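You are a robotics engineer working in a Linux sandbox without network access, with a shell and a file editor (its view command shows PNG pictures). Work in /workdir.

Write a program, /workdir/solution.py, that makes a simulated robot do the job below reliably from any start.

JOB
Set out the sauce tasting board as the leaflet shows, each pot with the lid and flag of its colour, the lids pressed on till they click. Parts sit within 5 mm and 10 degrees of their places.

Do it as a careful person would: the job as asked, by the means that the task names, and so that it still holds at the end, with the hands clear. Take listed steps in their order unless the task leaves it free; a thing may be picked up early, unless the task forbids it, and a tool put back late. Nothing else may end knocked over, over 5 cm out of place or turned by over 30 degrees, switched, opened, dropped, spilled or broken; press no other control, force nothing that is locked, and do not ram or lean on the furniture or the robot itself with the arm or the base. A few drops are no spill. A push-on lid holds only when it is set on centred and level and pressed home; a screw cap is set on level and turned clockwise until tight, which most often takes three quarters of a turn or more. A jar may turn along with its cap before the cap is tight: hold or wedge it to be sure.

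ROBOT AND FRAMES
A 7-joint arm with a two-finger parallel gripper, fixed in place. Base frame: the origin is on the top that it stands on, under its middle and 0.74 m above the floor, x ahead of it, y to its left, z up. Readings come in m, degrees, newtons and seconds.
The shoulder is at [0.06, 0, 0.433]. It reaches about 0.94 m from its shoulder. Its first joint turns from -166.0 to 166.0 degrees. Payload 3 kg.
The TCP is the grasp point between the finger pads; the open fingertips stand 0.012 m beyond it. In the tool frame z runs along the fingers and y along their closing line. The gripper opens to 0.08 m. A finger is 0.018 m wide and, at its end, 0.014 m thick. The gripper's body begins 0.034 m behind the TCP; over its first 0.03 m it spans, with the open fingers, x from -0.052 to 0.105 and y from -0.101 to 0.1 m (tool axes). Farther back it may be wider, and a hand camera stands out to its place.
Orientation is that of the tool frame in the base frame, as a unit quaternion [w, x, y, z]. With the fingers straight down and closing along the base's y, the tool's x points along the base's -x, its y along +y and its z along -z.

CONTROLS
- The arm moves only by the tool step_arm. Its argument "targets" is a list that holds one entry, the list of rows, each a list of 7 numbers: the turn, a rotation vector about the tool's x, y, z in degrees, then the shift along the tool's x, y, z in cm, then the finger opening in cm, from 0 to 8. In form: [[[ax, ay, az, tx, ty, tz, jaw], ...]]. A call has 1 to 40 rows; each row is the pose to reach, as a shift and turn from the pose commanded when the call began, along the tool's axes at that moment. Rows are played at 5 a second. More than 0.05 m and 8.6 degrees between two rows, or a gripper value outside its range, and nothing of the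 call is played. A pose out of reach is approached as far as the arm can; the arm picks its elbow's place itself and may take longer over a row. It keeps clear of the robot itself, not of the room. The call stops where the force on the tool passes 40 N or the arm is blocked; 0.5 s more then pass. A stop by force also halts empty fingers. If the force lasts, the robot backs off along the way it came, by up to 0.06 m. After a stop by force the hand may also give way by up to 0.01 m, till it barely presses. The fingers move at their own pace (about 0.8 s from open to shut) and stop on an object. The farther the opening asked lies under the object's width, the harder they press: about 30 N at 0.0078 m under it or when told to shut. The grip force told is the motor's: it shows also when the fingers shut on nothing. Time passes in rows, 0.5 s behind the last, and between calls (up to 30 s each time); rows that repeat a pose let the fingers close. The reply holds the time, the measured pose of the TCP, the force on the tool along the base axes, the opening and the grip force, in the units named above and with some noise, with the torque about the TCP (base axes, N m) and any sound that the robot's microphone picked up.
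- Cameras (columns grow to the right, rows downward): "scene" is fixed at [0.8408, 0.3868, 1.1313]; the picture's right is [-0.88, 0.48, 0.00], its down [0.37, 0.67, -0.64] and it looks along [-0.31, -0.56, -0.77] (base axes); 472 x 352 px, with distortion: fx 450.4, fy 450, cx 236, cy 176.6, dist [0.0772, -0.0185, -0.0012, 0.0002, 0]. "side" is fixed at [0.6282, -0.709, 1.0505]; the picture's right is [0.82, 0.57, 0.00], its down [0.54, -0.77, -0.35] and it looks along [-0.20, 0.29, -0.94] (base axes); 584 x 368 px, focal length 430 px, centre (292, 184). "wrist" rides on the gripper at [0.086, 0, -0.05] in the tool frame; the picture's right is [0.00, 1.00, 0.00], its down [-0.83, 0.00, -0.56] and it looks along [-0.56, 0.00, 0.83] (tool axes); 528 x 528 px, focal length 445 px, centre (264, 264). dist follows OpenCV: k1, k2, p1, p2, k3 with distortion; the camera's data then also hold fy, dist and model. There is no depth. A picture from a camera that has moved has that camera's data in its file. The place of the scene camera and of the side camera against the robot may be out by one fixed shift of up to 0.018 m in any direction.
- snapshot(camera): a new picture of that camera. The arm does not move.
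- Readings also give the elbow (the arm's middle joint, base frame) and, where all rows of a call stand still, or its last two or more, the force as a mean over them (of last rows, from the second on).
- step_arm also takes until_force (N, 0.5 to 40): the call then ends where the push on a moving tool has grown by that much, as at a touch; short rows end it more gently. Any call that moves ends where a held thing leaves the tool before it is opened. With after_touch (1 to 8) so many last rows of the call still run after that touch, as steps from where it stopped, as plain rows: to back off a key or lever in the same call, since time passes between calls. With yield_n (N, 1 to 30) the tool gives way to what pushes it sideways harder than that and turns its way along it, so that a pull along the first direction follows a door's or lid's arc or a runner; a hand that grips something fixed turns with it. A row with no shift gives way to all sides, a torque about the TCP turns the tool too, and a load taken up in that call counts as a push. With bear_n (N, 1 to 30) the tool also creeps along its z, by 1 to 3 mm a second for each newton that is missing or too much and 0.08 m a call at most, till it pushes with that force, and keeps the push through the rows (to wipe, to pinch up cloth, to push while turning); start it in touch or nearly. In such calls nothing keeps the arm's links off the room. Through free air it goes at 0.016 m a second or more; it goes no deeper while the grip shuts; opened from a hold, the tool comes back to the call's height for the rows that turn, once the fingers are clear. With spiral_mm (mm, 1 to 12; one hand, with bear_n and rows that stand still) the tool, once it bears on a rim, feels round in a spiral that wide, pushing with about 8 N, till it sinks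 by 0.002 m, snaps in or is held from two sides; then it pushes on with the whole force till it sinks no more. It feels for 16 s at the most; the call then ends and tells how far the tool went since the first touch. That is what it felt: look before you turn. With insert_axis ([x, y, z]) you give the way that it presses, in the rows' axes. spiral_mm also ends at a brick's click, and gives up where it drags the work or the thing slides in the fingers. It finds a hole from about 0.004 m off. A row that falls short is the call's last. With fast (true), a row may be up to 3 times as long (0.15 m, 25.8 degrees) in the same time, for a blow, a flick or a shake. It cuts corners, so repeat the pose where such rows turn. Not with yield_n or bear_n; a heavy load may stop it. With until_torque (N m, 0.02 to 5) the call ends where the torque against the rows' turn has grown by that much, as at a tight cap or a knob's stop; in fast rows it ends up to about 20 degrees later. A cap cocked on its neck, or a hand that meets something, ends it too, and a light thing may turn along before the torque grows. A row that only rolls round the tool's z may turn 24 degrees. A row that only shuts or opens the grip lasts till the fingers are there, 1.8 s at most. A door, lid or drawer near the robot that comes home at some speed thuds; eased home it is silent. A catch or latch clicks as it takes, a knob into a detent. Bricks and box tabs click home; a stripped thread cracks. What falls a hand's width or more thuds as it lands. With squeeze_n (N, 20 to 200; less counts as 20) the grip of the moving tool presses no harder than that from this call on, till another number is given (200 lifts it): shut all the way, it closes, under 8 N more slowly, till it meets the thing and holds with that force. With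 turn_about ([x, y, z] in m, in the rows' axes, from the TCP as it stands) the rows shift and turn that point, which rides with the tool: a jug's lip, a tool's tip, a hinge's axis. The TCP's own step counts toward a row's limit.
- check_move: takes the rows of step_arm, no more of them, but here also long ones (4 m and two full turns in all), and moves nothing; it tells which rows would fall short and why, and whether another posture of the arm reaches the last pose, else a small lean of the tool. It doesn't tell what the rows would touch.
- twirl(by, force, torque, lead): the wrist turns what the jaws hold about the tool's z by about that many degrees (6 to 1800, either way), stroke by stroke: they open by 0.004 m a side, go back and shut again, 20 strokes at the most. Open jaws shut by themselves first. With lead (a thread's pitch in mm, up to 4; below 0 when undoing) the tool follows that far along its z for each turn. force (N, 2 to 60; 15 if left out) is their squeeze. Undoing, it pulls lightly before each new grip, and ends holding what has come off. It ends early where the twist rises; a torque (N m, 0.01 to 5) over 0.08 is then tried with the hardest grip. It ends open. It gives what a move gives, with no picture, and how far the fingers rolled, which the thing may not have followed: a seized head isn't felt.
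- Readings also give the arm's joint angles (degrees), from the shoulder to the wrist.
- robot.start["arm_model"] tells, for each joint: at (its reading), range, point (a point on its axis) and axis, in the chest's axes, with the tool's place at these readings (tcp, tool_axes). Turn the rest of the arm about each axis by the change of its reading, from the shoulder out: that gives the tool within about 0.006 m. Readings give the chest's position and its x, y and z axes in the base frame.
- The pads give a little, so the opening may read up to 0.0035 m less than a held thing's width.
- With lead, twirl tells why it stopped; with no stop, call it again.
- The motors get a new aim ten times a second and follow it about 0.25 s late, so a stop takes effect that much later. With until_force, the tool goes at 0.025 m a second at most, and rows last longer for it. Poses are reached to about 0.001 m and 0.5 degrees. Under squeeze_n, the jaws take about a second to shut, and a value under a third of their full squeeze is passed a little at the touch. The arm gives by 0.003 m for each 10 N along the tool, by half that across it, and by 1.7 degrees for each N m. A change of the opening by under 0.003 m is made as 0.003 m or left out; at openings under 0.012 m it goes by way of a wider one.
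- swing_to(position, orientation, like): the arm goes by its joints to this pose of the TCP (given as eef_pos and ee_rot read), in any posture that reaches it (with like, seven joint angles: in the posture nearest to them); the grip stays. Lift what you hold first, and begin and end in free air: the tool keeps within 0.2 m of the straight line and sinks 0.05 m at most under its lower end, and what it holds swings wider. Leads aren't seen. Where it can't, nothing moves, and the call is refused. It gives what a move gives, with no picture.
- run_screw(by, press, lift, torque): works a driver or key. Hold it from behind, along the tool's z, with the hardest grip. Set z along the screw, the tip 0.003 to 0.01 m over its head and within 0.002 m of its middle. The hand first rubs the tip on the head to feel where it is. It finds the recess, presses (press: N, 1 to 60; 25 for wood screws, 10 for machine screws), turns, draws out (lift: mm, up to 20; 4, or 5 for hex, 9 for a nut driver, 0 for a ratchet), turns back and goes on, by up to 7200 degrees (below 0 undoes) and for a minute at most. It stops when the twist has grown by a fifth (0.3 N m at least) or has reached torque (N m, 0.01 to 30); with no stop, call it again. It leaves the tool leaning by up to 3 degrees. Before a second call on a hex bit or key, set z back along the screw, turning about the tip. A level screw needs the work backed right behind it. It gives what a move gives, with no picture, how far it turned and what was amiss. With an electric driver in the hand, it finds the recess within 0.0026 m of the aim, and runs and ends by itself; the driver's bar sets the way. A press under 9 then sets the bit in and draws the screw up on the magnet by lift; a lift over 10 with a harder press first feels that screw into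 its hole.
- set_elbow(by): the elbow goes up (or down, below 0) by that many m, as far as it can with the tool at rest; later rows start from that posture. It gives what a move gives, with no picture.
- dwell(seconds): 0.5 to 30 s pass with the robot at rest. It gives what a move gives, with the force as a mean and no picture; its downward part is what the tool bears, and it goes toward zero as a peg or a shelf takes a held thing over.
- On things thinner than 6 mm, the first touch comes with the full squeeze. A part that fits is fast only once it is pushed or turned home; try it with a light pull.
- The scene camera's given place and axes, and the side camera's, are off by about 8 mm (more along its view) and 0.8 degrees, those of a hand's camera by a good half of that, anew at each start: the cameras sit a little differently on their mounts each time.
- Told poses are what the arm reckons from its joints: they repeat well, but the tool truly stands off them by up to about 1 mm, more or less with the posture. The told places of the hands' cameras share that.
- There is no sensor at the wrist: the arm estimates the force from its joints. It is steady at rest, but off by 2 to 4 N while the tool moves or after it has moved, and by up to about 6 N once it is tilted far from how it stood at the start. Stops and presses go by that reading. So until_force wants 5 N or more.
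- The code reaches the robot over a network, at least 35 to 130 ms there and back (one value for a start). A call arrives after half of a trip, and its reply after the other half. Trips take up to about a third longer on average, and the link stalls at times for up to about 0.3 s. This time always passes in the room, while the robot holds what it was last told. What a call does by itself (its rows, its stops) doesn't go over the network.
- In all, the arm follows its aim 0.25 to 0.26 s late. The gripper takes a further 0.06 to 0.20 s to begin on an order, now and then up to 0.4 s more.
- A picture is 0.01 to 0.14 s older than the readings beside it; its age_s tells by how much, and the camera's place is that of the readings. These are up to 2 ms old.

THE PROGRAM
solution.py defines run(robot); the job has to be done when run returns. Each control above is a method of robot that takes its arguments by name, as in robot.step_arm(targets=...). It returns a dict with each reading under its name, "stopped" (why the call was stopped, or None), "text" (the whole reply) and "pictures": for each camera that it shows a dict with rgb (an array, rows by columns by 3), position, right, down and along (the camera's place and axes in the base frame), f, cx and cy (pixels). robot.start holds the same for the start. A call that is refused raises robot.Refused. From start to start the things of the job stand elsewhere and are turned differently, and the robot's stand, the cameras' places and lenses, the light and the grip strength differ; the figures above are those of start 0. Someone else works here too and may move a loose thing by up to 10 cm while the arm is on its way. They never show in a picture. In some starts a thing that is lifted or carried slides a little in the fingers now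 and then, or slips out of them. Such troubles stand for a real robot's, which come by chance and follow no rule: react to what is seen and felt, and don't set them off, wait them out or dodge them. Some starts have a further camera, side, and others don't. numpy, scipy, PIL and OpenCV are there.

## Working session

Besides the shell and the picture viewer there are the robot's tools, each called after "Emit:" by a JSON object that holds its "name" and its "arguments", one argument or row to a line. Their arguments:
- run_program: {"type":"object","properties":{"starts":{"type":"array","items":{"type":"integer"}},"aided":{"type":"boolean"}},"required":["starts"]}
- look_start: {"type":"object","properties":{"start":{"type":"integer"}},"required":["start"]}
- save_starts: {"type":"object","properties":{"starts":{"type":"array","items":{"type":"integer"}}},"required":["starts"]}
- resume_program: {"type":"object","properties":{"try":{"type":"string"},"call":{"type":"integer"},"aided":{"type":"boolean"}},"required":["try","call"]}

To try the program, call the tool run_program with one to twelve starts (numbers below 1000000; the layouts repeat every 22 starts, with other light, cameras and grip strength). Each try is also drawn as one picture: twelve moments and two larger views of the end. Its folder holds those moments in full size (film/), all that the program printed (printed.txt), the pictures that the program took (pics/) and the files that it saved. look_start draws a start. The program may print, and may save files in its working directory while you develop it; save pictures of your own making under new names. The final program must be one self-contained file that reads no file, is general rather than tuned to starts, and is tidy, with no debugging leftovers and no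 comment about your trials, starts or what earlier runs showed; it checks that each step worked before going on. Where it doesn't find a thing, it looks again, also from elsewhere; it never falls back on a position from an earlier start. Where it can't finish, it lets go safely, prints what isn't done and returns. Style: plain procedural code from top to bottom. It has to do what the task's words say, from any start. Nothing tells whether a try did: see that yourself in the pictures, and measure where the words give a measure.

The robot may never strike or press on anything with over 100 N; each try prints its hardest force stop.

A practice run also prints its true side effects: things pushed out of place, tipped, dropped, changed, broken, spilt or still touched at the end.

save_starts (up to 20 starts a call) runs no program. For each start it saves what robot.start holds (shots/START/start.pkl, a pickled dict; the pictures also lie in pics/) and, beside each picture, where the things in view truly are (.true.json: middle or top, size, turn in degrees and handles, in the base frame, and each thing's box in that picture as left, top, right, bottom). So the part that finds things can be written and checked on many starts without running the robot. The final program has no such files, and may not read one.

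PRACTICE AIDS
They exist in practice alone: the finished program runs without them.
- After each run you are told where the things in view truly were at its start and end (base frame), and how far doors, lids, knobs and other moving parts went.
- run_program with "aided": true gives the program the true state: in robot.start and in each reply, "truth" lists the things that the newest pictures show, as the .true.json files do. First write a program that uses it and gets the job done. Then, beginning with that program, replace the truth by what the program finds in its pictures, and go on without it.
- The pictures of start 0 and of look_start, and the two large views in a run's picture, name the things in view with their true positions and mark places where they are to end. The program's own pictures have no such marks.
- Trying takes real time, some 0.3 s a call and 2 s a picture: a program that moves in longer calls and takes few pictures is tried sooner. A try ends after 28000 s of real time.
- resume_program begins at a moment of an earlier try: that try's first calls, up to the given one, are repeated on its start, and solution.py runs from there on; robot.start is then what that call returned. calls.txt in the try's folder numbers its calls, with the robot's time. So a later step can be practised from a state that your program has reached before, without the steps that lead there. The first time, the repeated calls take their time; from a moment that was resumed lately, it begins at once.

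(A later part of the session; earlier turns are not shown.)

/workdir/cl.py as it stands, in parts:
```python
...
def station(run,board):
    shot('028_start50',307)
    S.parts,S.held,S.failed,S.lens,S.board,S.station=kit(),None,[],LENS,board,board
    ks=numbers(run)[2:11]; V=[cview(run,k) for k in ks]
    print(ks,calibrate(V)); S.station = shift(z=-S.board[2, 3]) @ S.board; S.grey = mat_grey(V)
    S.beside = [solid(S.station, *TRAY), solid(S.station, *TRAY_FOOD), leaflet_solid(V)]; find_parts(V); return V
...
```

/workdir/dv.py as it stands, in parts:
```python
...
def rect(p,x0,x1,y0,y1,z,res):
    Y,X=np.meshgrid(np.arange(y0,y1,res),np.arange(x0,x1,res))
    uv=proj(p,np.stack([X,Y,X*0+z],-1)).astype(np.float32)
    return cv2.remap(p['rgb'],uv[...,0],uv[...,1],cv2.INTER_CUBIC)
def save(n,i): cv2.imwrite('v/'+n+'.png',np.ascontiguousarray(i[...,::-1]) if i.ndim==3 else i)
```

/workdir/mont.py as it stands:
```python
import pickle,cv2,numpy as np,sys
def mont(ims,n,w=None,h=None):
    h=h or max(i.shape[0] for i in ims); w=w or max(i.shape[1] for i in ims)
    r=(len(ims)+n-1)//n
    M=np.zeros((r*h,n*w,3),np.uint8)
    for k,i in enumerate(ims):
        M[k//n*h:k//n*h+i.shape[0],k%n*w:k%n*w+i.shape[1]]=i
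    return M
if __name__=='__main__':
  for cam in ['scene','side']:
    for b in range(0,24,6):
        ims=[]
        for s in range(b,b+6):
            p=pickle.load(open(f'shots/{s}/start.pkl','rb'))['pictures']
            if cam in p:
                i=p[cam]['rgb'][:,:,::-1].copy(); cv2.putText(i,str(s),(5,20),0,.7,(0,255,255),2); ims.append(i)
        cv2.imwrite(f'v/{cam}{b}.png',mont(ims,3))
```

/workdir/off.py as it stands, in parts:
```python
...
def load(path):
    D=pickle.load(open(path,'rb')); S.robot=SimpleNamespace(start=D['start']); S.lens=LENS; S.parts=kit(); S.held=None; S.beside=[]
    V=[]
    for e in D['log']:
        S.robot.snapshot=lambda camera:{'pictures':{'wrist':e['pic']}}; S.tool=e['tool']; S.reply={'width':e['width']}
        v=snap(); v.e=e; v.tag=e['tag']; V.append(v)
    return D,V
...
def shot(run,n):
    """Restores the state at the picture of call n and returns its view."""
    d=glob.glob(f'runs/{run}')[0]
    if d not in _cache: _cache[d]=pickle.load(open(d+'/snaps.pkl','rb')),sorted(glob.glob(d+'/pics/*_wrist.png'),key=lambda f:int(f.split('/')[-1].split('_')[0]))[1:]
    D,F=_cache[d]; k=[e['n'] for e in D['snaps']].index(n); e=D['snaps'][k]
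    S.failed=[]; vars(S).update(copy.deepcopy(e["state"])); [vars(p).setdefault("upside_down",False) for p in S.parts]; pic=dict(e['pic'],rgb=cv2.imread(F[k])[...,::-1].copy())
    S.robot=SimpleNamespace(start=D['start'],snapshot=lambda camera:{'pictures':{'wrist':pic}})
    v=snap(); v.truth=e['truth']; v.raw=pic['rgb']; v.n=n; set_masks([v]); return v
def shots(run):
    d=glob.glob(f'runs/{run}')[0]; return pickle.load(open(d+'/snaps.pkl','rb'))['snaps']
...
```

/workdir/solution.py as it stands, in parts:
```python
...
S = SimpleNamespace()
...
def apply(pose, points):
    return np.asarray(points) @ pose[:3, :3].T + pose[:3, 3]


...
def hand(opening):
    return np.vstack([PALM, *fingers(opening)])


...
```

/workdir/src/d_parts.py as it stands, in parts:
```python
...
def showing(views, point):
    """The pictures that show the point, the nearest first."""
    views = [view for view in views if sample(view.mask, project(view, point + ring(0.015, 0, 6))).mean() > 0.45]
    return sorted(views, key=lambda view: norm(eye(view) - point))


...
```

View /workdir/v/a.png

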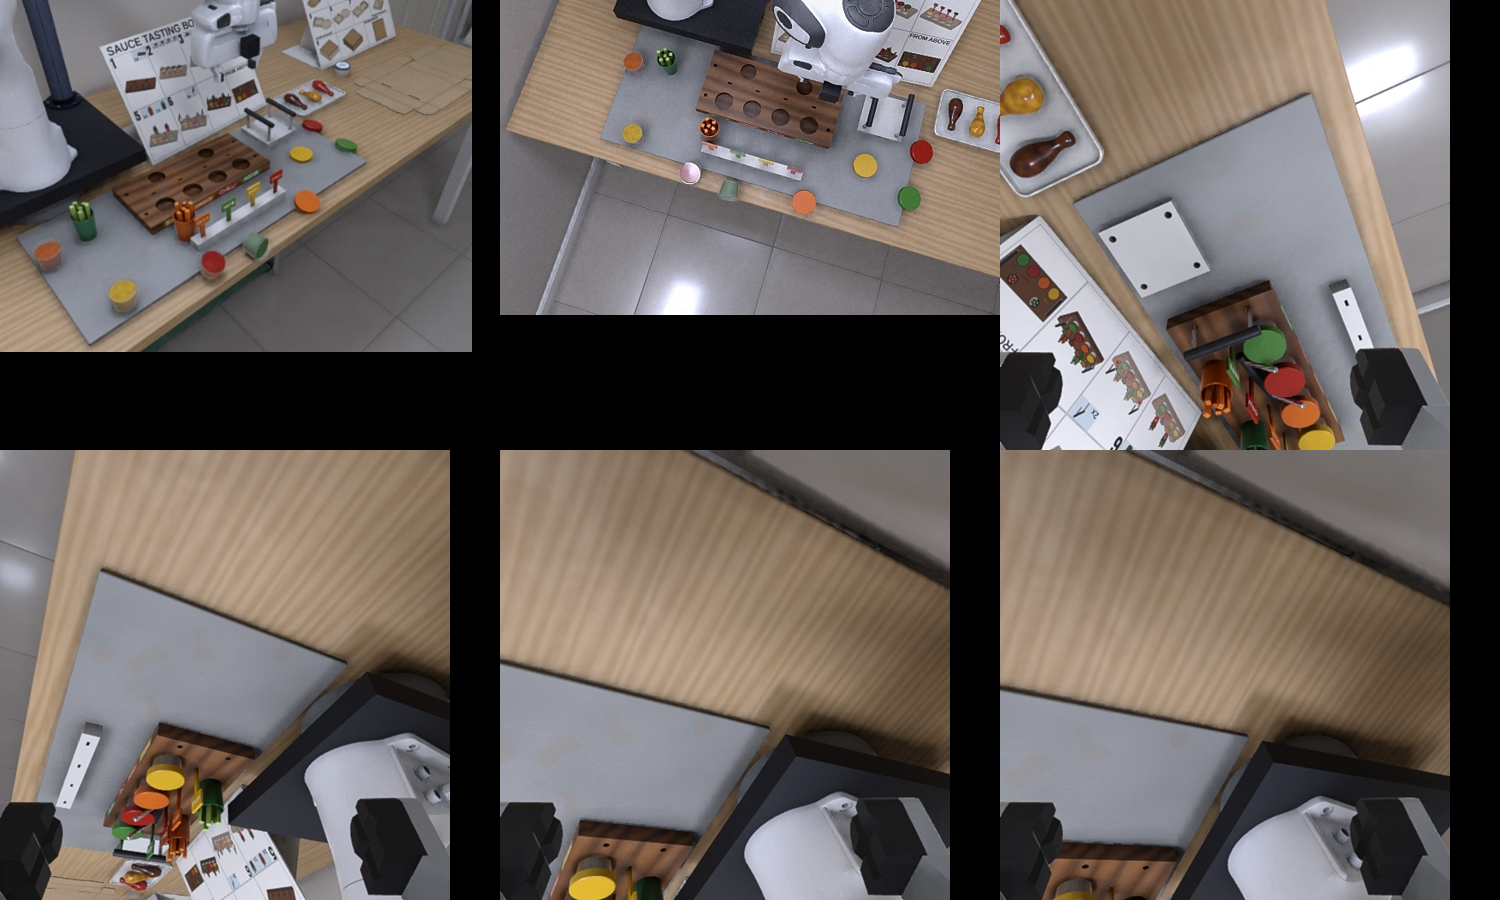

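```bash
cd /workdir; cat dv.py | head -50; cat tr.py; ls shots
```

```text
import numpy as np, cv2, pickle, glob
from mont import mont
from scipy.spatial.transform import Rotation as Rot
np.set_printoptions(suppress=True,linewidth=160,precision=4)
def cam(p): return np.array(p['position']),np.array([p['right'],p['down'],p['along']]).T
def proj(p,X):
    c,R=cam(p); Y=(X-c)@R
    return np.stack([p['cx']+p['f']*Y[...,0]/Y[...,2],p['cy']+p['f']*Y[...,1]/Y[...,2]],-1)
def rect(p,x0,x1,y0,y1,z,res):
    Y,X=np.meshgrid(np.arange(y0,y1,res),np.arange(x0,x1,res))
    uv=proj(p,np.stack([X,Y,X*0+z],-1)).astype(np.float32)
    return cv2.remap(p['rgb'],uv[...,0],uv[...,1],cv2.INTER_CUBIC)
def save(n,i): cv2.imwrite('v/'+n+'.png',np.ascontiguousarray(i[...,::-1]) if i.ndim==3 else i)
import json,glob
def truth(s):
    T={}
    for f in glob.glob(f'shots/{s}/pics/*.true.json'):
        for t in json.load(open(f))['things']:
            T[(t['name'],tuple(t.get('centre',t.get('top',[0]))))]=t
    return [T[k] for k in sorted(T)]
if __name__=='__main__':
  names=set()
  for s in range(26):
    T=truth(s); names|={t['name'] for t in T}
    print(s,len(T),' '.join(f"{t['name'][:3]}{t['name'].split()[-1][0].upper()}({t['centre'][0]*100:.0f},{t['centre'][1]*100:.0f}){'t%d'%t['tilt'] if t['tilt'] else ''}" for t in sorted(T,key=lambda t:t['name'].split()[-1]) if 'flag' not in t['name'] or 'red' in t['name']))
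  print(names)
0
1
10
11
12
13
14
15
16
17
18
19
2
20
21
22
23
24
25
26
27
28
29
3
30
31
32
33
34
35
36
37
38
39
4
5
6
7
8
9
```

```bash
cd /workdir && cat > t80.py <<'E'
from dv import *
st={0:(.275,-.36,0),1:(.275,-.36,0),2:(.275,-.36,0),3:(.275,-.36,0),4:(.325,-.36,0),5:(.275,-.36,0),6:(.275,-.36,0),7:(.275,-.36,0),18:(.225,.29,0),21:(.325,-.41,0),8:None,11:None}
ims=[]
for s,b in st.items():
    P=pickle.load(open(f'shots/{s}/start.pkl','rb'))['pictures']
    acc=np.zeros((300,440,3),np.uint8)
    for n in ('scene','side'):
        if n in P:
            r=rect(P[n],-0.6,0.9-1e-6,-1.2,1.0-1e-6,0,0.005)
            m=r.sum(2)>0
            acc[m]=r[m]
    cv2.putText(acc,str(s),(5,20),0,.7,(255,255,0),2)
    cv2.circle(acc,(240,120),3,(255,0,0),-1)
    if b:
        y=int((b[1]-0.6+1.2)/.005); cv2.line(acc,(y,0),(y,300),(0,255,0),1)
        x=int((b[0]-0.5+.6)/.005); cv2.line(acc,(0,x),(440,x),(0,255,0),1)
    ims.append(acc)
save('a',np.vstack([np.hstack(ims[i:i+3]) for i in range(0,12,3)]))
E
python3 t80.py
```

```text
(no output)
```

View /workdir/v/a.png

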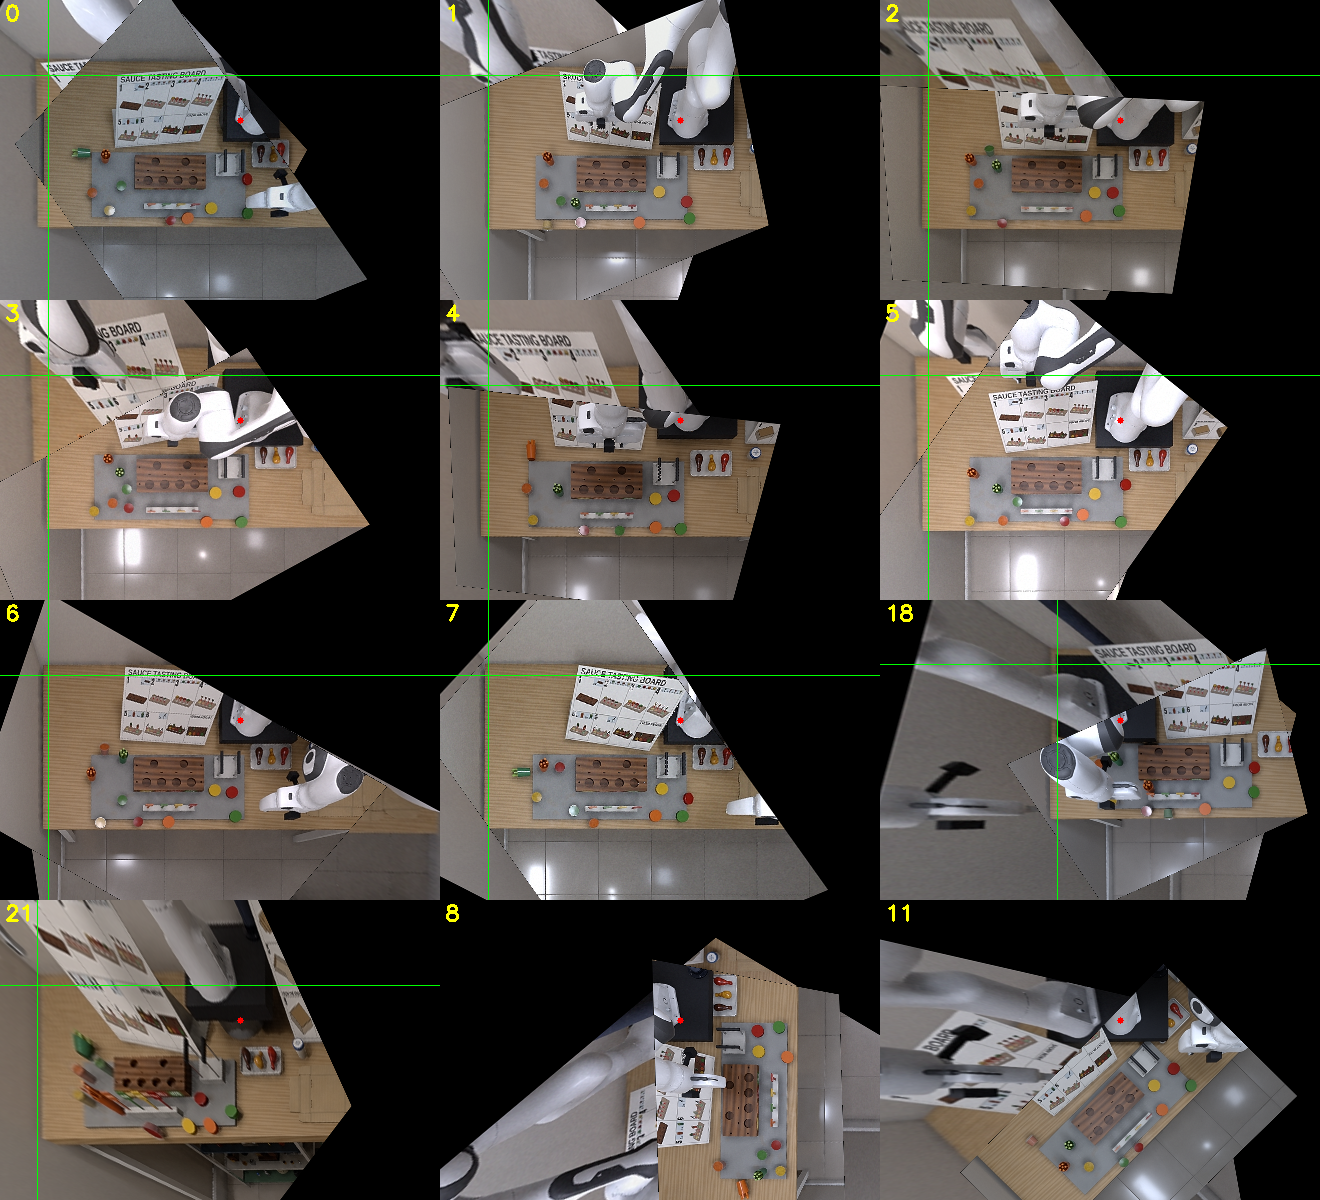

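```bash
cd /workdir && grep -n "hints" solution.py; sed -n 100,125p solution.py; grep -n "def find_parts" -A62 solution.py; grep -n "obstacles()\|surroundings()\|S.beside" solution.py
```

```text
152:    return [SimpleNamespace(kind=kind, colour=colour, place=place, pose=None, hints=[], doubted=None,
241:    S.held, part.pose, part.hints = None, None, [S.tool[:3, 3] * [1, 1, 0] + BOARD_TOP * UP]
932:    part.hints = [heart(part.kind, part.pose)]
951:    Near misses are kept as hints.
961:    part.hints = [heart(part.kind, pose) for score, pose in fits[:3] if score > -0.3]
1603:def follow_hints(part):
1604:    for hint in part.hints:
1610:    """Looks where the part may be, then all over the mat, then at the table's ends, and closely at what each hints at."""
1611:    follow_hints(part)
1615:            follow_hints(part)
    return turn(*axis * tilt(pose)) @ shift(*-pose[:3, 3]) @ pose


UP = np.array([0.0, 0.0, 1.0])
DOWN = turn(y=180)
SHOULDER = np.array([0.06, 0.0, 0.433])
LENS = shift(0.086, 0, -0.05) @ turn(y=-34.25) @ turn(z=90)


# ---------------------------------------------------------------- the kit

MAT_TOP, WELL_FLOOR, BOARD_TOP, POT_RIM, LID_SEAT = 0.010, 0.022, 0.036, 0.064, 0.056
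POT_ROW, FLAG_ROW, CUP_ROW = 0.042, -0.006, -0.048
COLUMN = {"yellow": -0.108, "orange": -0.036, "red": 0.036, "green": 0.108}
CUP_COLUMN = {"green": -0.072, "orange": 0.072}
HANDLE_COLUMN = (-0.156, 0.156)

# Boxes as the ranges of x, y and z: the robot's stand in the base frame, the others in the board's frame.
STAND = (-0.3, 0.147, -0.135, 0.228, 0, 0.101)
MAT = (-0.105, 0.215, -0.38, 0.38)
FLAG_RACK = (0.152, 0.178, -0.125, 0.125, -1, 0.032)
HANDLE_RACK = (-0.089, 0.015, 0.225, 0.335, -1, 0.024)
TRAY = (-0.157, -0.031, 0.41, 0.611, -1, 0.013, 0.015)
TRAY_FOOD = (-0.145, -0.045, 0.43, 0.61, -1, 0.045, 0.018)

# The parts' shapes, as the points of convex bodies.
968:def find_parts(views):
969-    """Brings what is known of the parts up to date with pictures from several sides."""
970-    for ways in (usual_attitudes, attitudes):
971-        spots = {}
972-        for part in sorted(S.parts, key=lambda part: "lid cup flag handle pot".index(part.kind)):
973-            set_masks(views)
974-            shown = part.pose is not None and len(showing(views, heart(part.kind, part.pose))) > 2
975-            if ways is usual_attitudes and shown and not covered(part):
976-                score, pose = fit(part, views, [part.pose], 0.006)
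977-                if score > -0.1 * in_place(part):
978-                    believe(part, pose)
979-                elif pose is not None:
980-                    part.pose = None
981-            if part.pose is None:
982-                if part.colour not in spots:
983-                    spots[part.colour] = colour_spots(views, part.colour)
984-                find_by_colour(part, views, spots[part.colour], ways(part.kind))
985-
986-
987-def covered(part):
988-    lids = [other.pose for other in S.parts if other.kind == "lid" and other.pose is not None]
989-    return part.kind == "pot" and any(norm(heart("lid", pose) - heart("pot", part.pose)) < 0.032 for pose in lids)
990-
991-
992-def confirm(part):
993-    """Takes one close picture and refines the part's pose. If it does not show there, the part counts as lost,
994-    unless it shows faintly and pictures from several sides have already answered that doubt."""
995-    views, centre = [snap()], heart(part.kind, part.pose)
996-    mask_all_before(part, centre, views)
997-    leant, slides = [part.pose], grid(-0.007, 0.007, -0.007, 0.007, 0, 0, 0.001)
998-    if part.kind == "handle" and tilt(part.pose) < 15 or part.kind == "flag" and in_place(part):
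999-        leans = grid(-7, 7, 0, 0, 0, 0, 1) if part.kind == "handle" else grid(-4, 4, -4, 4, 0, 0, 1)
1000-        leant, slides = [part.pose @ turn(*lean) for lean in leans], slides[norm(slides, axis=1) < 0.0015]
1001-    poses = [part.pose] + rough_poses(part, views, leant, slides, 0.001, 1)
1002-    slack = [1.5, 1.5, 0.3, 0.5, 0.5, 0.1 if part.kind in ROUND and tilt(part.pose) < 45 else 2]
1003-    poses = [settle(part_model(part.kind, pose), views, pose, shift(*centre), slack) for pose in poses]
1004-    score, pose = max(((on_edges(part_model(part.kind, pose), views, pose), pose) for pose in poses), key=first_item)
1005-    if score > LEAST_FIT[part.kind] - 0.045:
1006-        believe(part, pose)
1007-        part.upside_down = part.kind == "lid" and on_edges(lambda view, at: HOLLOW, views, pose) > 0.33
1008-    elif score < LEAST_FIT[part.kind] / 2 or part.doubted is None or norm(part.doubted - centre) > 0.004:
1009-        part.pose, part.doubted = None, centre
1010-    return part.pose is not None
1011-
1012-
1013-def held_by_leg():
1014-    """Whether a handle is held so. Its other leg is then out of sight, and a picture tells little of depth and turn."""
1015-    return S.held.kind == "handle" and abs(S.grip[0, 1]) > 0.7
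1016-
1017-
1018-def see_held(view):
1019-    """Fits how the held part sits in the fingers, in which it may have slid, swung or rolled. False if nothing fits."""
1020-    part, tool = S.held, view.tool
1021-    pose, model = tool @ inv(S.grip), part_model(part.kind)
1022-    ray = unit(heart(part.kind, pose) - eye(view))
1023-    pivot = tool @ turn(y=np.degrees(np.arctan2(S.grip[2, 0], S.grip[2, 2])))
1024-    rolls = part.kind in ("handle", "lid") and not held_by_leg()
1025-    slides = grid(-0.012, 0.012, -0.001, 0.001, 0, 0, 0.001) @ np.array([np.cross(ray, tool[:3, 1]), tool[:3, 1], ray])
1026-    slack, fits = [0.05, 0.7, 1.5, 0.7, 0.05, 0.05] if held_by_leg() else [1.5, 0.7, 1.5, 0.7 + 3 * rolls, 1.5, 0.3], []
1027-    mask_all_before(part, pose[:3, 3], [view])
1028-
1029-    def try_from(start):
1030-        fitted = settle(model, [view], start, pivot, slack)
342:def surroundings():
344:    return [solid(np.eye(4), *STAND), drum(shift(0.05), 0.085, 0.1, 0.5), drum(shift(-0.18, 0.17), 0.06, 0, 1.5)] + S.beside
349:    return supports() + surroundings() + [body for part in parts for body in part_solids(part.kind, part.pose)]
424:    points, solids, lowest = hand(max(S.jaw, S.reply["width"])), obstacles(), 0.14
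500:    costs, solids = 3 * postures(tools)[1] + costs, obstacles()
851:    _, food, leaflet = gaps(points, S.beside)
953:    known, fits, twin = obstacles()[len(supports()):], [], partner(part, part.kind)
1168:    palm = min(gaps(swept(PALM, stops), solids).min(), gaps(np.linspace(wrist, elbow, 66), S.beside).min() - 0.05)
1393:    points, solids = np.vstack([hand(S.width), apply(inv(S.grip), FILLING[part.kind])]), obstacles()[2:]
1589:                S.beside = [solid(S.station, *TRAY), solid(S.station, *TRAY_FOOD), leaflet_solid(views)]
1651:    S.lens, S.board, S.station, S.beside = LENS, np.eye(4), np.eye(4), []
```

```bash
cd /workdir && cat off.py; cat t61.py; grep -n "def postures" -A62 solution.py
```

```text
import os; os.environ['OMP_NUM_THREADS']='1'; os.environ['OPENBLAS_NUM_THREADS']='1'
import pickle,time,sys,glob
from dv import mont,save
for f in sorted(glob.glob('src/[a-y]_*.py')): exec(compile(open(f).read(),f,'exec'))
np.set_printoptions(suppress=True,linewidth=170,precision=2)
def load(path):
    D=pickle.load(open(path,'rb')); S.robot=SimpleNamespace(start=D['start']); S.lens=LENS; S.parts=kit(); S.held=None; S.beside=[]
    V=[]
    for e in D['log']:
        S.robot.snapshot=lambda camera:{'pictures':{'wrist':e['pic']}}; S.tool=e['tool']; S.reply={'width':e['width']}
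        v=snap(); v.e=e; v.tag=e['tag']; V.append(v)
    return D,V
SV=(0,1,2,4,5,6,7,8,9,10,11,12)
NAMES={'maple':'yellow','ginger':'orange','chilli':'red','herb':'green','celery':'green','carrot':'orange','board':'black'}
def kc(n): w=n.split(); return w[-1],NAMES.get(w[0],w[0])
MID={'pot':.021,'lid':.006,'cup':.0455,'flag':.04,'handle':.0355}
def draw(v,kind,pose,size=None,W=400,gain=1):
    px,n=drawn(v,pose,BOARD_LINES if kind=='board' else outline(v,kind,pose,0.003)); px=px[(abs(px-264)<270).all(1)]
    if len(px)==0: px=np.array([[0,0],[528,528.]])
    c=(px.min(0)+px.max(0))/2; size=size or int(np.ptp(px,axis=0).max()+40); z=W/size
    i=cv2.warpAffine(np.clip(v.rgb*gain,0,255).astype(np.uint8),np.array([[z,0,W/2-z*c[0]],[0,z,W/2-z*c[1]]]),(W,W),flags=cv2.INTER_CUBIC)
    for p in (px-c)*z+W/2: cv2.circle(i,tuple(np.clip(p,-999,999).round().astype(int).tolist()),1,(0,255,255),-1)
    return i
import copy
_cache={}
def shot(run,n):
    """Restores the state at the picture of call n and returns its view."""
    d=glob.glob(f'runs/{run}')[0]
    if d not in _cache: _cache[d]=pickle.load(open(d+'/snaps.pkl','rb')),sorted(glob.glob(d+'/pics/*_wrist.png'),key=lambda f:int(f.split('/')[-1].split('_')[0]))[1:]
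    D,F=_cache[d]; k=[e['n'] for e in D['snaps']].index(n); e=D['snaps'][k]
    S.failed=[]; vars(S).update(copy.deepcopy(e["state"])); [vars(p).setdefault("upside_down",False) for p in S.parts]; pic=dict(e['pic'],rgb=cv2.imread(F[k])[...,::-1].copy())
    S.robot=SimpleNamespace(start=D['start'],snapshot=lambda camera:{'pictures':{'wrist':pic}})
    v=snap(); v.truth=e['truth']; v.raw=pic['rgb']; v.n=n; set_masks([v]); return v
def shots(run):
    d=glob.glob(f'runs/{run}')[0]; return pickle.load(open(d+'/snaps.pkl','rb'))['snaps']
def true_of(v,p,near):
    T=[t for t in v.truth if kc(t['name'])==(p.kind,p.colour)]
    return min(T,key=lambda t:norm(t['centre']-near),default=None)
def P(name): return next(p for p in S.parts if p.colour+'_'+p.kind==name.rstrip('+-') and (p.kind!='handle' or (p.place[1,3]>0)==('+' in name)))
exec(open('t14.py').read())
for a in sys.argv[1:]:
    run,nm,*n=a.split(':'); run=run.replace('_','_start'); n=max(e['n'] for e in shots(run) if e['n']<=int(n[0] if n else 9999)); v=shot(run,n); S.failed=[]; p=P(nm); believe(p,p.pose); t0=time.time(); o=[]
    if p.kind=='flag': S.parts=[q for q in S.parts if q.kind not in('cup','handle')]
    for k in range(7):
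        pl=plan_move(p,False) or plan_move(p,True) or plan_swap(p) or plan_clearing(p)
        if not pl: o.append('NONE picks %d'%len(picks_for(p,True))); break
        q=pl.part; o.append(f"{q.colour[0]+q.kind} {pl.put.__name__}{'FINE'*int(pl.way.fine)} w{pl.way.width*1e3:.0f}/{pl.way.opening*1e3:.0f} c{pl.cost:.1f}({180-tilt(q.pose@pl.grip):.0f},{180-tilt(pl.target@pl.grip):.0f})")
        t=pl.target
        if fallen(q) and pl.put is set_down: t=resting_at(np.r_[apply(t,UP*.04)[:2],.01],q.kind,turn(z=bearing_of(t[:3,2])-bearing_of(LYING[q.kind][:3,2]))@LYING[q.kind])
        believe(q,t)
        if pl.put is turn_over: q.upside_down=False
        if in_place(p): break
    print(a,' | '.join(o),f'{time.time()-t0:.0f}s')
210:def postures(goals):
211-    """Elbow-up joint angles for tool poses, and their strains. Near its stops the last joint is tried both ways round."""
212-    goals, count = np.array(goals), len(goals)
213-    bearing = np.degrees(np.arctan2(goals[:, 1, 3], goals[:, 0, 3] - SHOULDER[0]))
214-    heading = np.degrees(np.arctan2(-goals[:, 1, 0] - goals[:, 0, 1], goals[:, 1, 1] - goals[:, 0, 0]))
215-    starts, roll = np.tile([0.0, 25, 0, 120, 0, 35, 0], (count, 1)), (bearing - heading + 225) % 360 - 180
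216-    starts[:, 0], starts[:, 6] = bearing, roll - 45
217-    twice = np.flatnonzero(np.abs(roll) > 150)
218-    others = starts[twice] - 360 * np.outer(np.sign(roll[twice]), np.eye(7)[6])
219-    joints, strains = solve_joints(np.vstack([goals, goals[twice]]), np.vstack([starts, others]))
220-    chosen = np.arange(count)
221-    chosen[twice] = np.where(strains[count:] < strains[twice], count + np.arange(len(twice)), twice)
222-    return joints[chosen], strains[chosen]
223-
224-
225-# ---------------------------------------------------------------- moving
226-
227-def take_reading(reply):
228-    """Notes the tool's pose, a click, and whether the held part has left the fingers."""
229-    w, x, y, z = reply["ee_rot"]
230-    S.reply = reply
231-    S.tool = shift(*reply["eef_pos"])
232-    S.tool[:3, :3] = Rotation.from_quat([x, y, z, w]).as_matrix()
233-    S.clicked = S.clicked or bool(re.search(r"heard.*(snap|click)", reply["text"]))
234-    if S.held and ("left the tool" in reply["text"] or reply["width"] < S.width / 2):
235-        print(f"The {S.held.colour} {S.held.kind} slipped out of the fingers.")
236-        lose(S.held)
237-
238-
239-def lose(part):
240-    """Notes that the part is not where it was believed to be, but likely somewhere under the hand."""
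241-    S.held, part.pose, part.hints = None, None, [S.tool[:3, 3] * [1, 1, 0] + BOARD_TOP * UP]
242-
243-
244-def rows_for(poses):
245-    """Poses as rows from the present aim, their turns running on past half a turn."""
246-    rows, before = [], np.zeros(3)
247-    for step in inv(S.aim) @ poses:
248-        short = rotvec(step)
249-        before = min(short, short - 360 * unit(short), key=lambda angles: norm(angles - before))
250-        rows.append([*before.tolist(), *(step[:3, 3] * 100).tolist(), float(S.jaw * 100)])
251-    return [rows]
252-
253-
254-def play(poses, **options):
255-    """Runs the tool through the poses, one a row. False if it was stopped or fell short."""
256-    while poses:
257-        count = 1
258-        while count < min(40, len(poses)) and norm(rotvec(inv(S.aim) @ poses[count])) < 165:
259-            count += 1
260-        take_reading(S.robot.step_arm(targets=rows_for(poses[:count]), **options))
261-        if S.reply["stopped"] or "out of reach" in S.reply["text"]:
262-            S.aim = S.tool
263-            return False
264-        S.aim, poses = poses[count - 1], poses[count:]
265-    return True
266-
267-
268-def in_rows(corners, pace):
269-    """Cuts a path into rows of at most pace metres and 8 degrees, eased at both ends."""
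270-    sizes = [max(apart(a, b) / pace, norm(rotvec(inv(a) @ b)) / 8, 1e-6) for a, b in zip(corners, corners[1:])]
271-    marks = np.r_[0, np.cumsum(sizes)]
272-    speeds = np.r_[0.5, np.ones(int(marks[-1])), 0.5]
```

```bash
cd /workdir && grep -n "step_\|swing\|find_parts" runs/032_start414/log.txt | awk -F'#' '{split($2,a," "); if (a[1]>=360 && a[1]<=480) print}' | cut -c1-125; sed -n 925,966p solution.py; sed -n 842,858p solution.py; sed -n 1155,1180p solution.py
```

```text
447: 704.4 #360 find_parts 3 lost: ['black_handle-']
448: 737.5 #362  . step_ 12  [463.3 7.4 364.1] F [-0 0 -0] w79.9 q [66 -41 -62 147 -41 63 -152]  
449: 737.5 #363  swing
450: 739.0 #364   . step_ 2  [463.3 7.5 364.0] F [0 0 -0] w79.9 q [66 -41 -62 147 -41 63 -152]  
451: 742.3 #365   . swing   [368.9 401.5 319.7] F [0 0 1] w79.9 q [55 2 -2 135 -0 42 -178]  
452: 744.3 #366  . step_ 3  [367.2 403.0 319.7] F [1 -0 1] w79.9 q [55 2 -2 135 -0 42 -177]  
453: 747.5 #369  . step_ 11  [327.9 686.1 391.7] F [1 0 -0] w79.9 q [62 31 8 83 -6 58 -174]  
454: 753.0 #372  . step_ 22  [263.4 610.5 409.9] F [-0 1 1] w79.9 q [74 19 -6 96 17 68 -21]  
455: 756.0 #373  . step_ 12  [234.1 570.9 410.3] F [1 2 1] w79.9 q [80 15 -14 103 25 74 57]  
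456: 759.0 #376  . step_ 10  [258.9 286.1 353.0] F [-1 2 0] w79.9 q [72 -18 -23 147 7 70 32]  
457: 762.2 #379  . step_ 11  [370.2 -9.5 400.4] F [-1 1 -0] w79.9 q [52 -18 -50 135 -8 99 10]  
458: 762.2 #380  swing
459: 763.5 #381   . step_ 2  [370.1 -8.8 400.1] F [-1 1 -0] w79.9 q [52 -18 -50 135 -8 99 10]  
460: 768.2 #382   . swing   [379.2 -232.7 325.4] F [-0 1 2] w79.9 q [-36 -12 -2 148 6 54 -157]  
461: 769.4 #383  . step_ 3  [379.9 -233.1 325.3] F [-1 1 2] w79.9 q [-35 -12 -2 147 5 55 -156]  
462: 772.8 #386  . step_ 12  [401.1 142.2 290.5] F [0 2 -0] w79.9 q [-7 -17 29 158 24 43 -128]  
463: 776.3 #389  . step_ 13  [295.8 443.9 391.6] F [-0 2 0] w79.9 q [-18 -8 80 125 3 64 -40]  
492: 776.3 #390 find_parts 9 lost: ['black_handle-']
493: 776.3 #390  swing
494: 807.5 #391   . step_ 2  [296.0 443.8 391.6] F [-1 2 0] w79.9 q [-18 -8 80 125 3 64 -40]  
495: 811.5 #392   . swing   [293.7 399.6 320.6] F [0 1 1] w79.9 q [55 -5 5 142 1 44 -178]  
496: 812.8 #393  . step_ 3  [293.7 399.7 320.8] F [1 1 1] w79.9 q [55 -5 5 142 1 44 -178]  
497: 817.9 #396  . step_ 21  [248.3 324.5 348.1] F [-0 2 0] w79.9 q [48 -9 10 139 4 74 -24]  
498: 819.5 #397  . step_ 5  [239.8 311.6 347.4] F [-1 3 1] w79.9 q [46 -8 12 139 5 78 3]  
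499: 824.4 #400  . step_ 20  [350.0 302.9 321.4] F [-1 2 2] w79.9 q [54 -12 -8 150 -2 43 -135]  
526: 824.4 #401 find_parts 3 lost: ['black_handle-']
527: 859.3 #403  . step_ 21  [204.4 380.9 320.8] F [0 -0 1] w79.9 q [46 -16 23 153 19 42 32]  
528: 861.5 #404  . step_ 8  [157.0 392.1 305.3] F [-0 0 1] w79.9 q [42 -15 33 154 27 40 81]  
529: 865.0 #407  . step_ 13  [210.1 332.0 315.2] F [-2 2 -1] w79.9 q [44 -12 20 147 7 63 2]  
530: 869.4 #410  . step_ 17  [301.1 347.7 305.2] F [-1 3 -0] w79.9 q [49 -11 8 153 -11 34 -107]  
556: 869.4 #411 find_parts 3 lost: ['black_handle-']
557: 904.2 #413  . step_ 31  [355.4 -245.8 305.8] F [-1 2 1] w79.9 q [-17 -15 -23 154 -13 45 -144] !STOP stopped in row 18: t
559: 905.6 #416  . step_ 21  [348.4 -247.0 304.5] F [0 2 1] w79.9 q [-18 -16 -21 155 -17 46 -138] !STOP stopped in row 3: the
561: 907.0 #419  . step_ 19  [343.5 -248.6 303.5] F [0 2 1] w79.9 q [-19 -16 -21 155 -19 46 -139] !STOP stopped in row 3: the
577: 907.0 #420 find_parts 3 lost: ['black_handle-']
578: 938.1 #422  . step_ 18  [337.8 -251.7 302.4] F [-1 2 1] w79.9 q [-19 -16 -21 156 -21 46 -138] !STOP stopped in row 3: th
580: 939.5 #425  . step_ 21  [330.7 -252.3 301.3] F [0 1 2] w79.9 q [-20 -16 -20 156 -24 47 -135] !STOP stopped in row 3: the
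582: 940.7 #428  . step_ 21  [323.5 -254.9 301.1] F [0 2 1] w79.9 q [-21 -17 -19 157 -27 47 -134] !STOP stopped in row 2: the
584: 948.2 #431  . step_ 33  [220.2 785.0 273.6] F [1 -1 0] w79.9 q [74 63 12 44 -12 73 70]  
586: 951.1 #434  . step_ 10  [279.5 699.1 265.5] F [1 -0 -0] w79.9 q [56 44 22 80 -18 57 14]  
587: 954.0 #437  . step_ 9  [391.1 709.2 266.0] F [1 -0 1] w79.9 q [50 59 28 56 -25 70 -49]  
605: 954.0 #438 find_parts 6 lost: ['black_handle-']
606: 989.0 #440  . step_ 22  [463.4 7.6 361.3] F [2 -0 1] w79.9 q [-18 -20 20 150 9 51 -191]  
607: 992.6 #443  . step_ 13  [368.1 402.4 319.2] F [-0 -0 -1] w79.9 q [7 2 46 135 -3 43 -175]  
608: 992.6 #444  swing
609: 994.1 #445   . step_ 2  [368.3 402.1 319.2] F [-0 -1 -0] w79.9 q [7 2 46 135 -3 43 -175]  
610: 996.7 #446   . swing   [327.9 686.7 391.3] F [1 -2 2] w79.9 q [69 31 0 83 -1 58 -176]  
611: 998.0 #447  . step_ 3  [329.9 686.5 391.4] F [0 -0 2] w79.9 q [68 31 0 82 -1 58 -176]  
612:1003.5 #450  . step_ 22  [262.7 610.5 409.7] F [-1 1 2] w79.9 q [82 19 -16 96 21 68 -23]  
613:1006.5 #451  . step_ 12  [232.9 571.0 409.9] F [-1 2 -0] w79.9 q [88 15 -23 103 27 74 55]  
614:1009.4 #454  . step_ 10  [259.4 286.4 353.0] F [-1 1 1] w79.9 q [82 -20 -33 147 4 69 35]  
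615:1012.5 #457  . step_ 11  [370.3 -9.4 401.8] F [-2 1 1] w79.9 q [61 -23 -59 135 -12 100 15]  
616:1012.5 #458  swing
617:1014.0 #459   . step_ 2  [370.4 -9.1 401.7] F [-2 1 1] w79.9 q [61 -23 -59 135 -12 100 15]  
618:1018.8 #460   . swing   [379.9 -232.9 324.8] F [1 0 1] w79.9 q [-36 -12 -2 147 6 55 -156]  
619:1020.1 #461  . step_ 3  [379.9 -232.9 326.0] F [1 -1 2] w79.9 q [-36 -12 -2 147 6 55 -157]  
620:1023.4 #464  . step_ 12  [397.8 141.6 288.0] F [1 1 1] w79.9 q [-8 -17 30 158 25 43 -129]  
621:1026.8 #467  . step_ 13  [295.8 445.2 390.0] F [-1 1 0] w79.9 q [-19 -7 82 125 1 64 -38]  
650:1026.8 #468 find_parts 9 lost: ['black_handle-']
651:1026.8 #468  swing
652:1057.8 #469   . step_ 2  [295.9 445.0 389.9] F [-1 1 0] w79.9 q [-19 -7 82 125 1 64 -39]  
653:1061.0 #470   . swing   [228.6 -90.2 298.1] F [3 -1 2] w79.9 q [-91 -13 37 160 29 93 -82] !STOP the arm was blocked; the 
654:1062.2 #471  . step_ 17  [226.9 -90.5 297.7] F [2 -2 2] w79.9 q [-91 -13 36 160 29 93 -84] !STOP stopped in row 2: the ar
656:1063.5 #474  . step_ 17  [225.0 -90.6 297.4] F [1 -2 2] w79.9 q [-91 -13 36 160 29 93 -83] !STOP stopped in row 2: the ar
658:1065.0 #477  . step_ 18  [224.0 -91.1 297.2] F [0 -2 1] w79.9 q [-90 -13 36 160 28 93 -84] !STOP stopped in row 2: the ar
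689:1065.0 #478 find_parts 3 lost: ['black_handle-']
690:1100.3 #480  . step_ 18  [172.5 406.6 331.7] F [0 1 2] w79.9 q [2 -36 69 147 51 59 64]  
        pose = pose @ shift(z=0.0105) @ DOWN
    if tilt(pose) < 4:
        pose = shift(*heart(part.kind, pose)) @ stood_up(pose) @ shift(z=-HEART[part.kind])
    if part.kind not in ROUND and abs(tilt(pose) - 90) < 35:
        pose = at_rest(part, at_rest(part, pose))
    near = [gap for gap in gaps(apply(pose, FILLING[part.kind]), supports()) if abs(gap) < 0.004]
    part.pose = shift(z=-min(near, default=0)) @ pose
    part.hints = [heart(part.kind, part.pose)]


def swap_places(part):
    twin = partner(part, part.kind)
    part.place, twin.place = twin.place, part.place


def rack_spots(kind):
    """Points all along the rack that is made for this kind of part."""
    if kind in ROUND:
        return []
    x0, x1, y0, y1, _, _ = FLAG_RACK if kind == "flag" else HANDLE_RACK
    return [apply(S.station, [(x0 + x1) / 2, y, MAT_TOP + HEART[kind]]) for y in np.arange(y0 + 0.02, y1, 0.07)]


def find_by_colour(part, views, spots, turns):
    """Tries the part at the spots that nothing known accounts for, in its rack and at its place.

    Near misses are kept as hints.
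    """
    known, fits, twin = obstacles()[len(supports()):], [], partner(part, part.kind)
    spots, racked = ([spot for spot in some if gaps(spot[None], known).min() > 0.004]
                     for some in (spots, rack_spots(part.kind)))
    for spot in spots[:7] + racked * (len(turns) == 1) + [heart(part.kind, S.board @ part.place)]:
        fits.append(fit(part, views, [shift(*spot) @ spin @ shift(z=-HEART[part.kind]) for spin in turns], 0.036))
        if fits[-1][0] > 0.1:
            break
    fits.sort(key=first_item, reverse=True)
    part.hints = [heart(part.kind, pose) for score, pose in fits[:3] if score > -0.3]
    if fits[0][0] > 0:
        believe(part, fits[0][1])
        if twin and apart(part.pose, S.board @ twin.place) < 0.01:
            swap_places(part)



def fitness(part, views, pose):
    """How far the fit at this pose exceeds the least that is believed: by edges, colour and resting on something."""
    core = apply(pose, (UP * HEART[part.kind] + FILLING[part.kind][:3 * len(BODIES[part.kind][0])]) / 2)
    colour = np.mean([sample(likeness(view, part.colour), project(view, core)).mean() for view in views])
    coloured = min(1, colour / (0.55 if part.kind == "handle" else 0.12))
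    points, centre, twin = apply(pose, FILLING[part.kind]), heart(part.kind, pose), partner(part, part.kind)
    table, mat, *others = gaps(points, obstacles(but=part))
    _, food, leaflet = gaps(points, S.beside)
    resting = min(table, mat, food + 0.01, leaflet + 0.008) > -0.006 and min(table, mat, *others) < 0.006
    taken = twin and twin.pose is not None and norm(heart(twin.kind, twin.pose) - centre) < 0.012
    possible = resting and not taken and len(showing(views, centre)) > 1
    return on_edges(part_model(part.kind, pose), views, pose) * coloured * possible - LEAST_FIT[part.kind]


def rolled(pose, angles):
            ways.append(SimpleNamespace(pose=pose, width=width, opening=width * (1 + abs(skew) / 180) + 0.009 + abs(skew) / 3000,
                                        cost=4 + abs(skew) / 12, blind=np.inf, fine=True, flat=True))
    return ways


def crowding(tool, joints, way, solids):
    """The cost of nearness to things, for the hand there and on its way in and out; inf if it would touch."""
    lifted = shift(z=0.05) @ tool
    stops = [tool, tool @ shift(z=-0.03), tool @ shift(z=-0.06), shift(z=0.025) @ tool, lifted, raised(lifted, 0.17)]
    tips = gaps(swept(np.vstack(fingers(way.opening)), stops[:2]), solids)
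    if tips[:2].min() < -0.0015 * way.flat or tips.min() < -0.0015 * (way.fine or way.flat):
        return np.inf
    elbow, wrist = forward(joints[None])[1][0, [3, 5]]
    palm = min(gaps(swept(PALM, stops), solids).min(), gaps(np.linspace(wrist, elbow, 66), S.beside).min() - 0.05)
    if palm < 0.001:
        return np.inf
    return 4 * max(0, 1 - tips[2:].min() / 0.005) ** 2 + 5 * max(0, 1 - palm / 0.016) ** 2


def holds(part, pose, ways, least_back=0.06):
    """For each way that works with the part at this pose: its cost, the way, and the best spin about the part's axis."""
    angles = bearing_of(pose[2]) + np.arange(0, 360, 6 if ways[0].fine else 15) if part.kind in ROUND else (0, 180)
    spins, solids = np.array([turn(z=angle) for angle in angles]), obstacles(but=part)
    tools = np.array([pose @ spins @ way.pose for way in ways])
    leans = np.degrees(np.arccos(np.clip(-tools[..., 2, 2], -1, 1)))
    usable = (leans < 70) & (tools[..., 2, 0] > -0.6) & (np.abs(tools[..., 2, 1]) < 0.75)
```

```bash
cd /workdir && cat > t81.py <<'E'
exec(open('off.py').read())
for n in (414,417,420,423,429,472,478,384):
    ns=[e['n'] for e in shots('032_start414')]; k=min(ns,key=lambda m:abs(m-n)); v=shot('032_start414',k)
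    P_=apply(inv(S.station)@S.tool,hand(0.08)); print(k,P_.min(0)[:2]*1e3, hand(0.08)[P_[:,1].argmin()]*1e3,S.station[:3,3]*1e3)
E
python3 t81.py; grep -n "def solve_joints" -B28 -A26 solution.py
```

```text
414 [  29.36 -639.51] [106.  16. -34.] [224.87 290.88   0.  ]
417 [  23.85 -640.72] [106.  16. -34.] [224.87 290.88   0.  ]
420 [  19.91 -641.22] [106.  16. -34.] [224.87 290.88   0.  ]
423 [  15.94 -642.25] [106.  16. -34.] [224.87 290.88   0.  ]
429 [   4.09 -643.65] [106.  16. -34.] [224.87 290.88   0.  ]
472 [-101.17 -656.95] [  18.54  -57.06 -280.  ] [224.87 290.88   0.  ]
478 [-104.12 -657.02] [  18.54  -57.06 -280.  ] [224.87 290.88   0.  ]
384 [  53.33 -643.86] [  86.79   38.64 -150.  ] [224.87 290.88   0.  ]
160-
161-def heart(kind, pose):
162-    """The middle of a part's coloured bulk."""
163-    return apply(pose, UP * HEART[kind])
164-
165-
166-# ---------------------------------------------------------------- arm model
167-
168-def forward(joints):
169-    """Tool poses, joint places and joint axes for rows of joint angles."""
170-    model, chest = S.robot.start["arm_model"], np.array(S.robot.start["chest position"])
171-    poses = np.tile(np.eye(4), (len(joints), 1, 1))
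172-    places, axes = [], []
173-    for j in range(7):
174-        axis, place = unit(np.array(model["axis"][j])), chest + model["point"][j]
175-        places.append(poses[:, :3, :3] @ place + poses[:, :3, 3])
176-        axes.append(poses[:, :3, :3] @ axis)
177-        cross = np.cross(np.eye(3), axis)
178-        a = np.radians(joints[:, j] - model["at"][j])[:, None, None]
179-        step = np.tile(np.eye(4), (len(joints), 1, 1))
180-        step[:, :3, :3] += np.sin(a) * cross + (1 - np.cos(a)) * (cross @ cross)
181-        step[:, :3, 3] = place - step[:, :3, :3] @ place
182-        poses = poses @ step
183-    home = shift(*chest + model["tcp"])
184-    home[:3, :3] = Rotation.from_matrix(np.array(model["tool_axes"]).T).as_matrix()
185-    return poses @ home, np.stack(places, 1), np.stack(axes, 1)
186-
187-
188:def solve_joints(goals, joints):
189-    """Joint angles near the given ones that reach the tool poses, and the strain of each (inf: out of reach)."""
190-    low, high = np.array(S.robot.start["arm_model"]["range"]).T
191-    easy_low, easy_high = low + [25, 89, 100, 36, 40, 20, 32], high - [25, 8, 100, 7, 40, 20, 32]
192-    habit = np.array([0, 0, 0.01, 0, 0.002, 0, 0])
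193-    for weight in np.r_[np.geomspace(10, 1500, 26), [1500] * 8]:
194-        poses, places, axes = forward(joints)
195-        miss = np.c_[goals[:, :3, 3] - poses[:, :3, 3],
196-                     0.2 * np.radians(rotvec(goals[:, :3, :3] @ poses[:, :3, :3].transpose(0, 2, 1)))]
197-        slope = np.radians(weight) * np.concatenate([np.cross(axes, poses[:, None, :3, 3] - places), 0.2 * axes], 2)
198-        beyond = joints - np.clip(joints, easy_low, easy_high)
199-        stiff = (beyond != 0) / np.where(beyond > 0, np.minimum(high - easy_high, 18), 18)
200-        damping = 2e-4 + 2e-4 * weight ** 2 * norm(miss, axis=1, keepdims=True)
201-        normal = slope @ slope.transpose(0, 2, 1) + (stiff ** 2 + habit ** 2 + damping)[:, :, None] * np.eye(7)
202-        pull = (slope @ miss[:, :, None])[:, :, 0] * weight - stiff ** 2 * beyond - habit ** 2 * joints
203-        step = np.linalg.solve(normal, pull[:, :, None])[:, :, 0]
204-        joints = joints + step / np.maximum(1, np.abs(step).max(1, keepdims=True) / 25)
205-    strain = ((stiff * beyond) ** 2 + (habit * joints) ** 2).sum(1)
206-    good = (norm(miss, axis=1) < 0.001) & (joints > low + 1).all(1) & (joints < high - 1).all(1) & (joints[:, 1] > -33)
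207-    return joints, np.where(good, strain, np.inf)
208-
209-
210-def postures(goals):
211-    """Elbow-up joint angles for tool poses, and their strains. Near its stops the last joint is tried both ways round."""
212-    goals, count = np.array(goals), len(goals)
213-    bearing = np.degrees(np.arctan2(goals[:, 1, 3], goals[:, 0, 3] - SHOULDER[0]))
214-    heading = np.degrees(np.arctan2(-goals[:, 1, 0] - goals[:, 0, 1], goals[:, 1, 1] - goals[:, 0, 0]))
```

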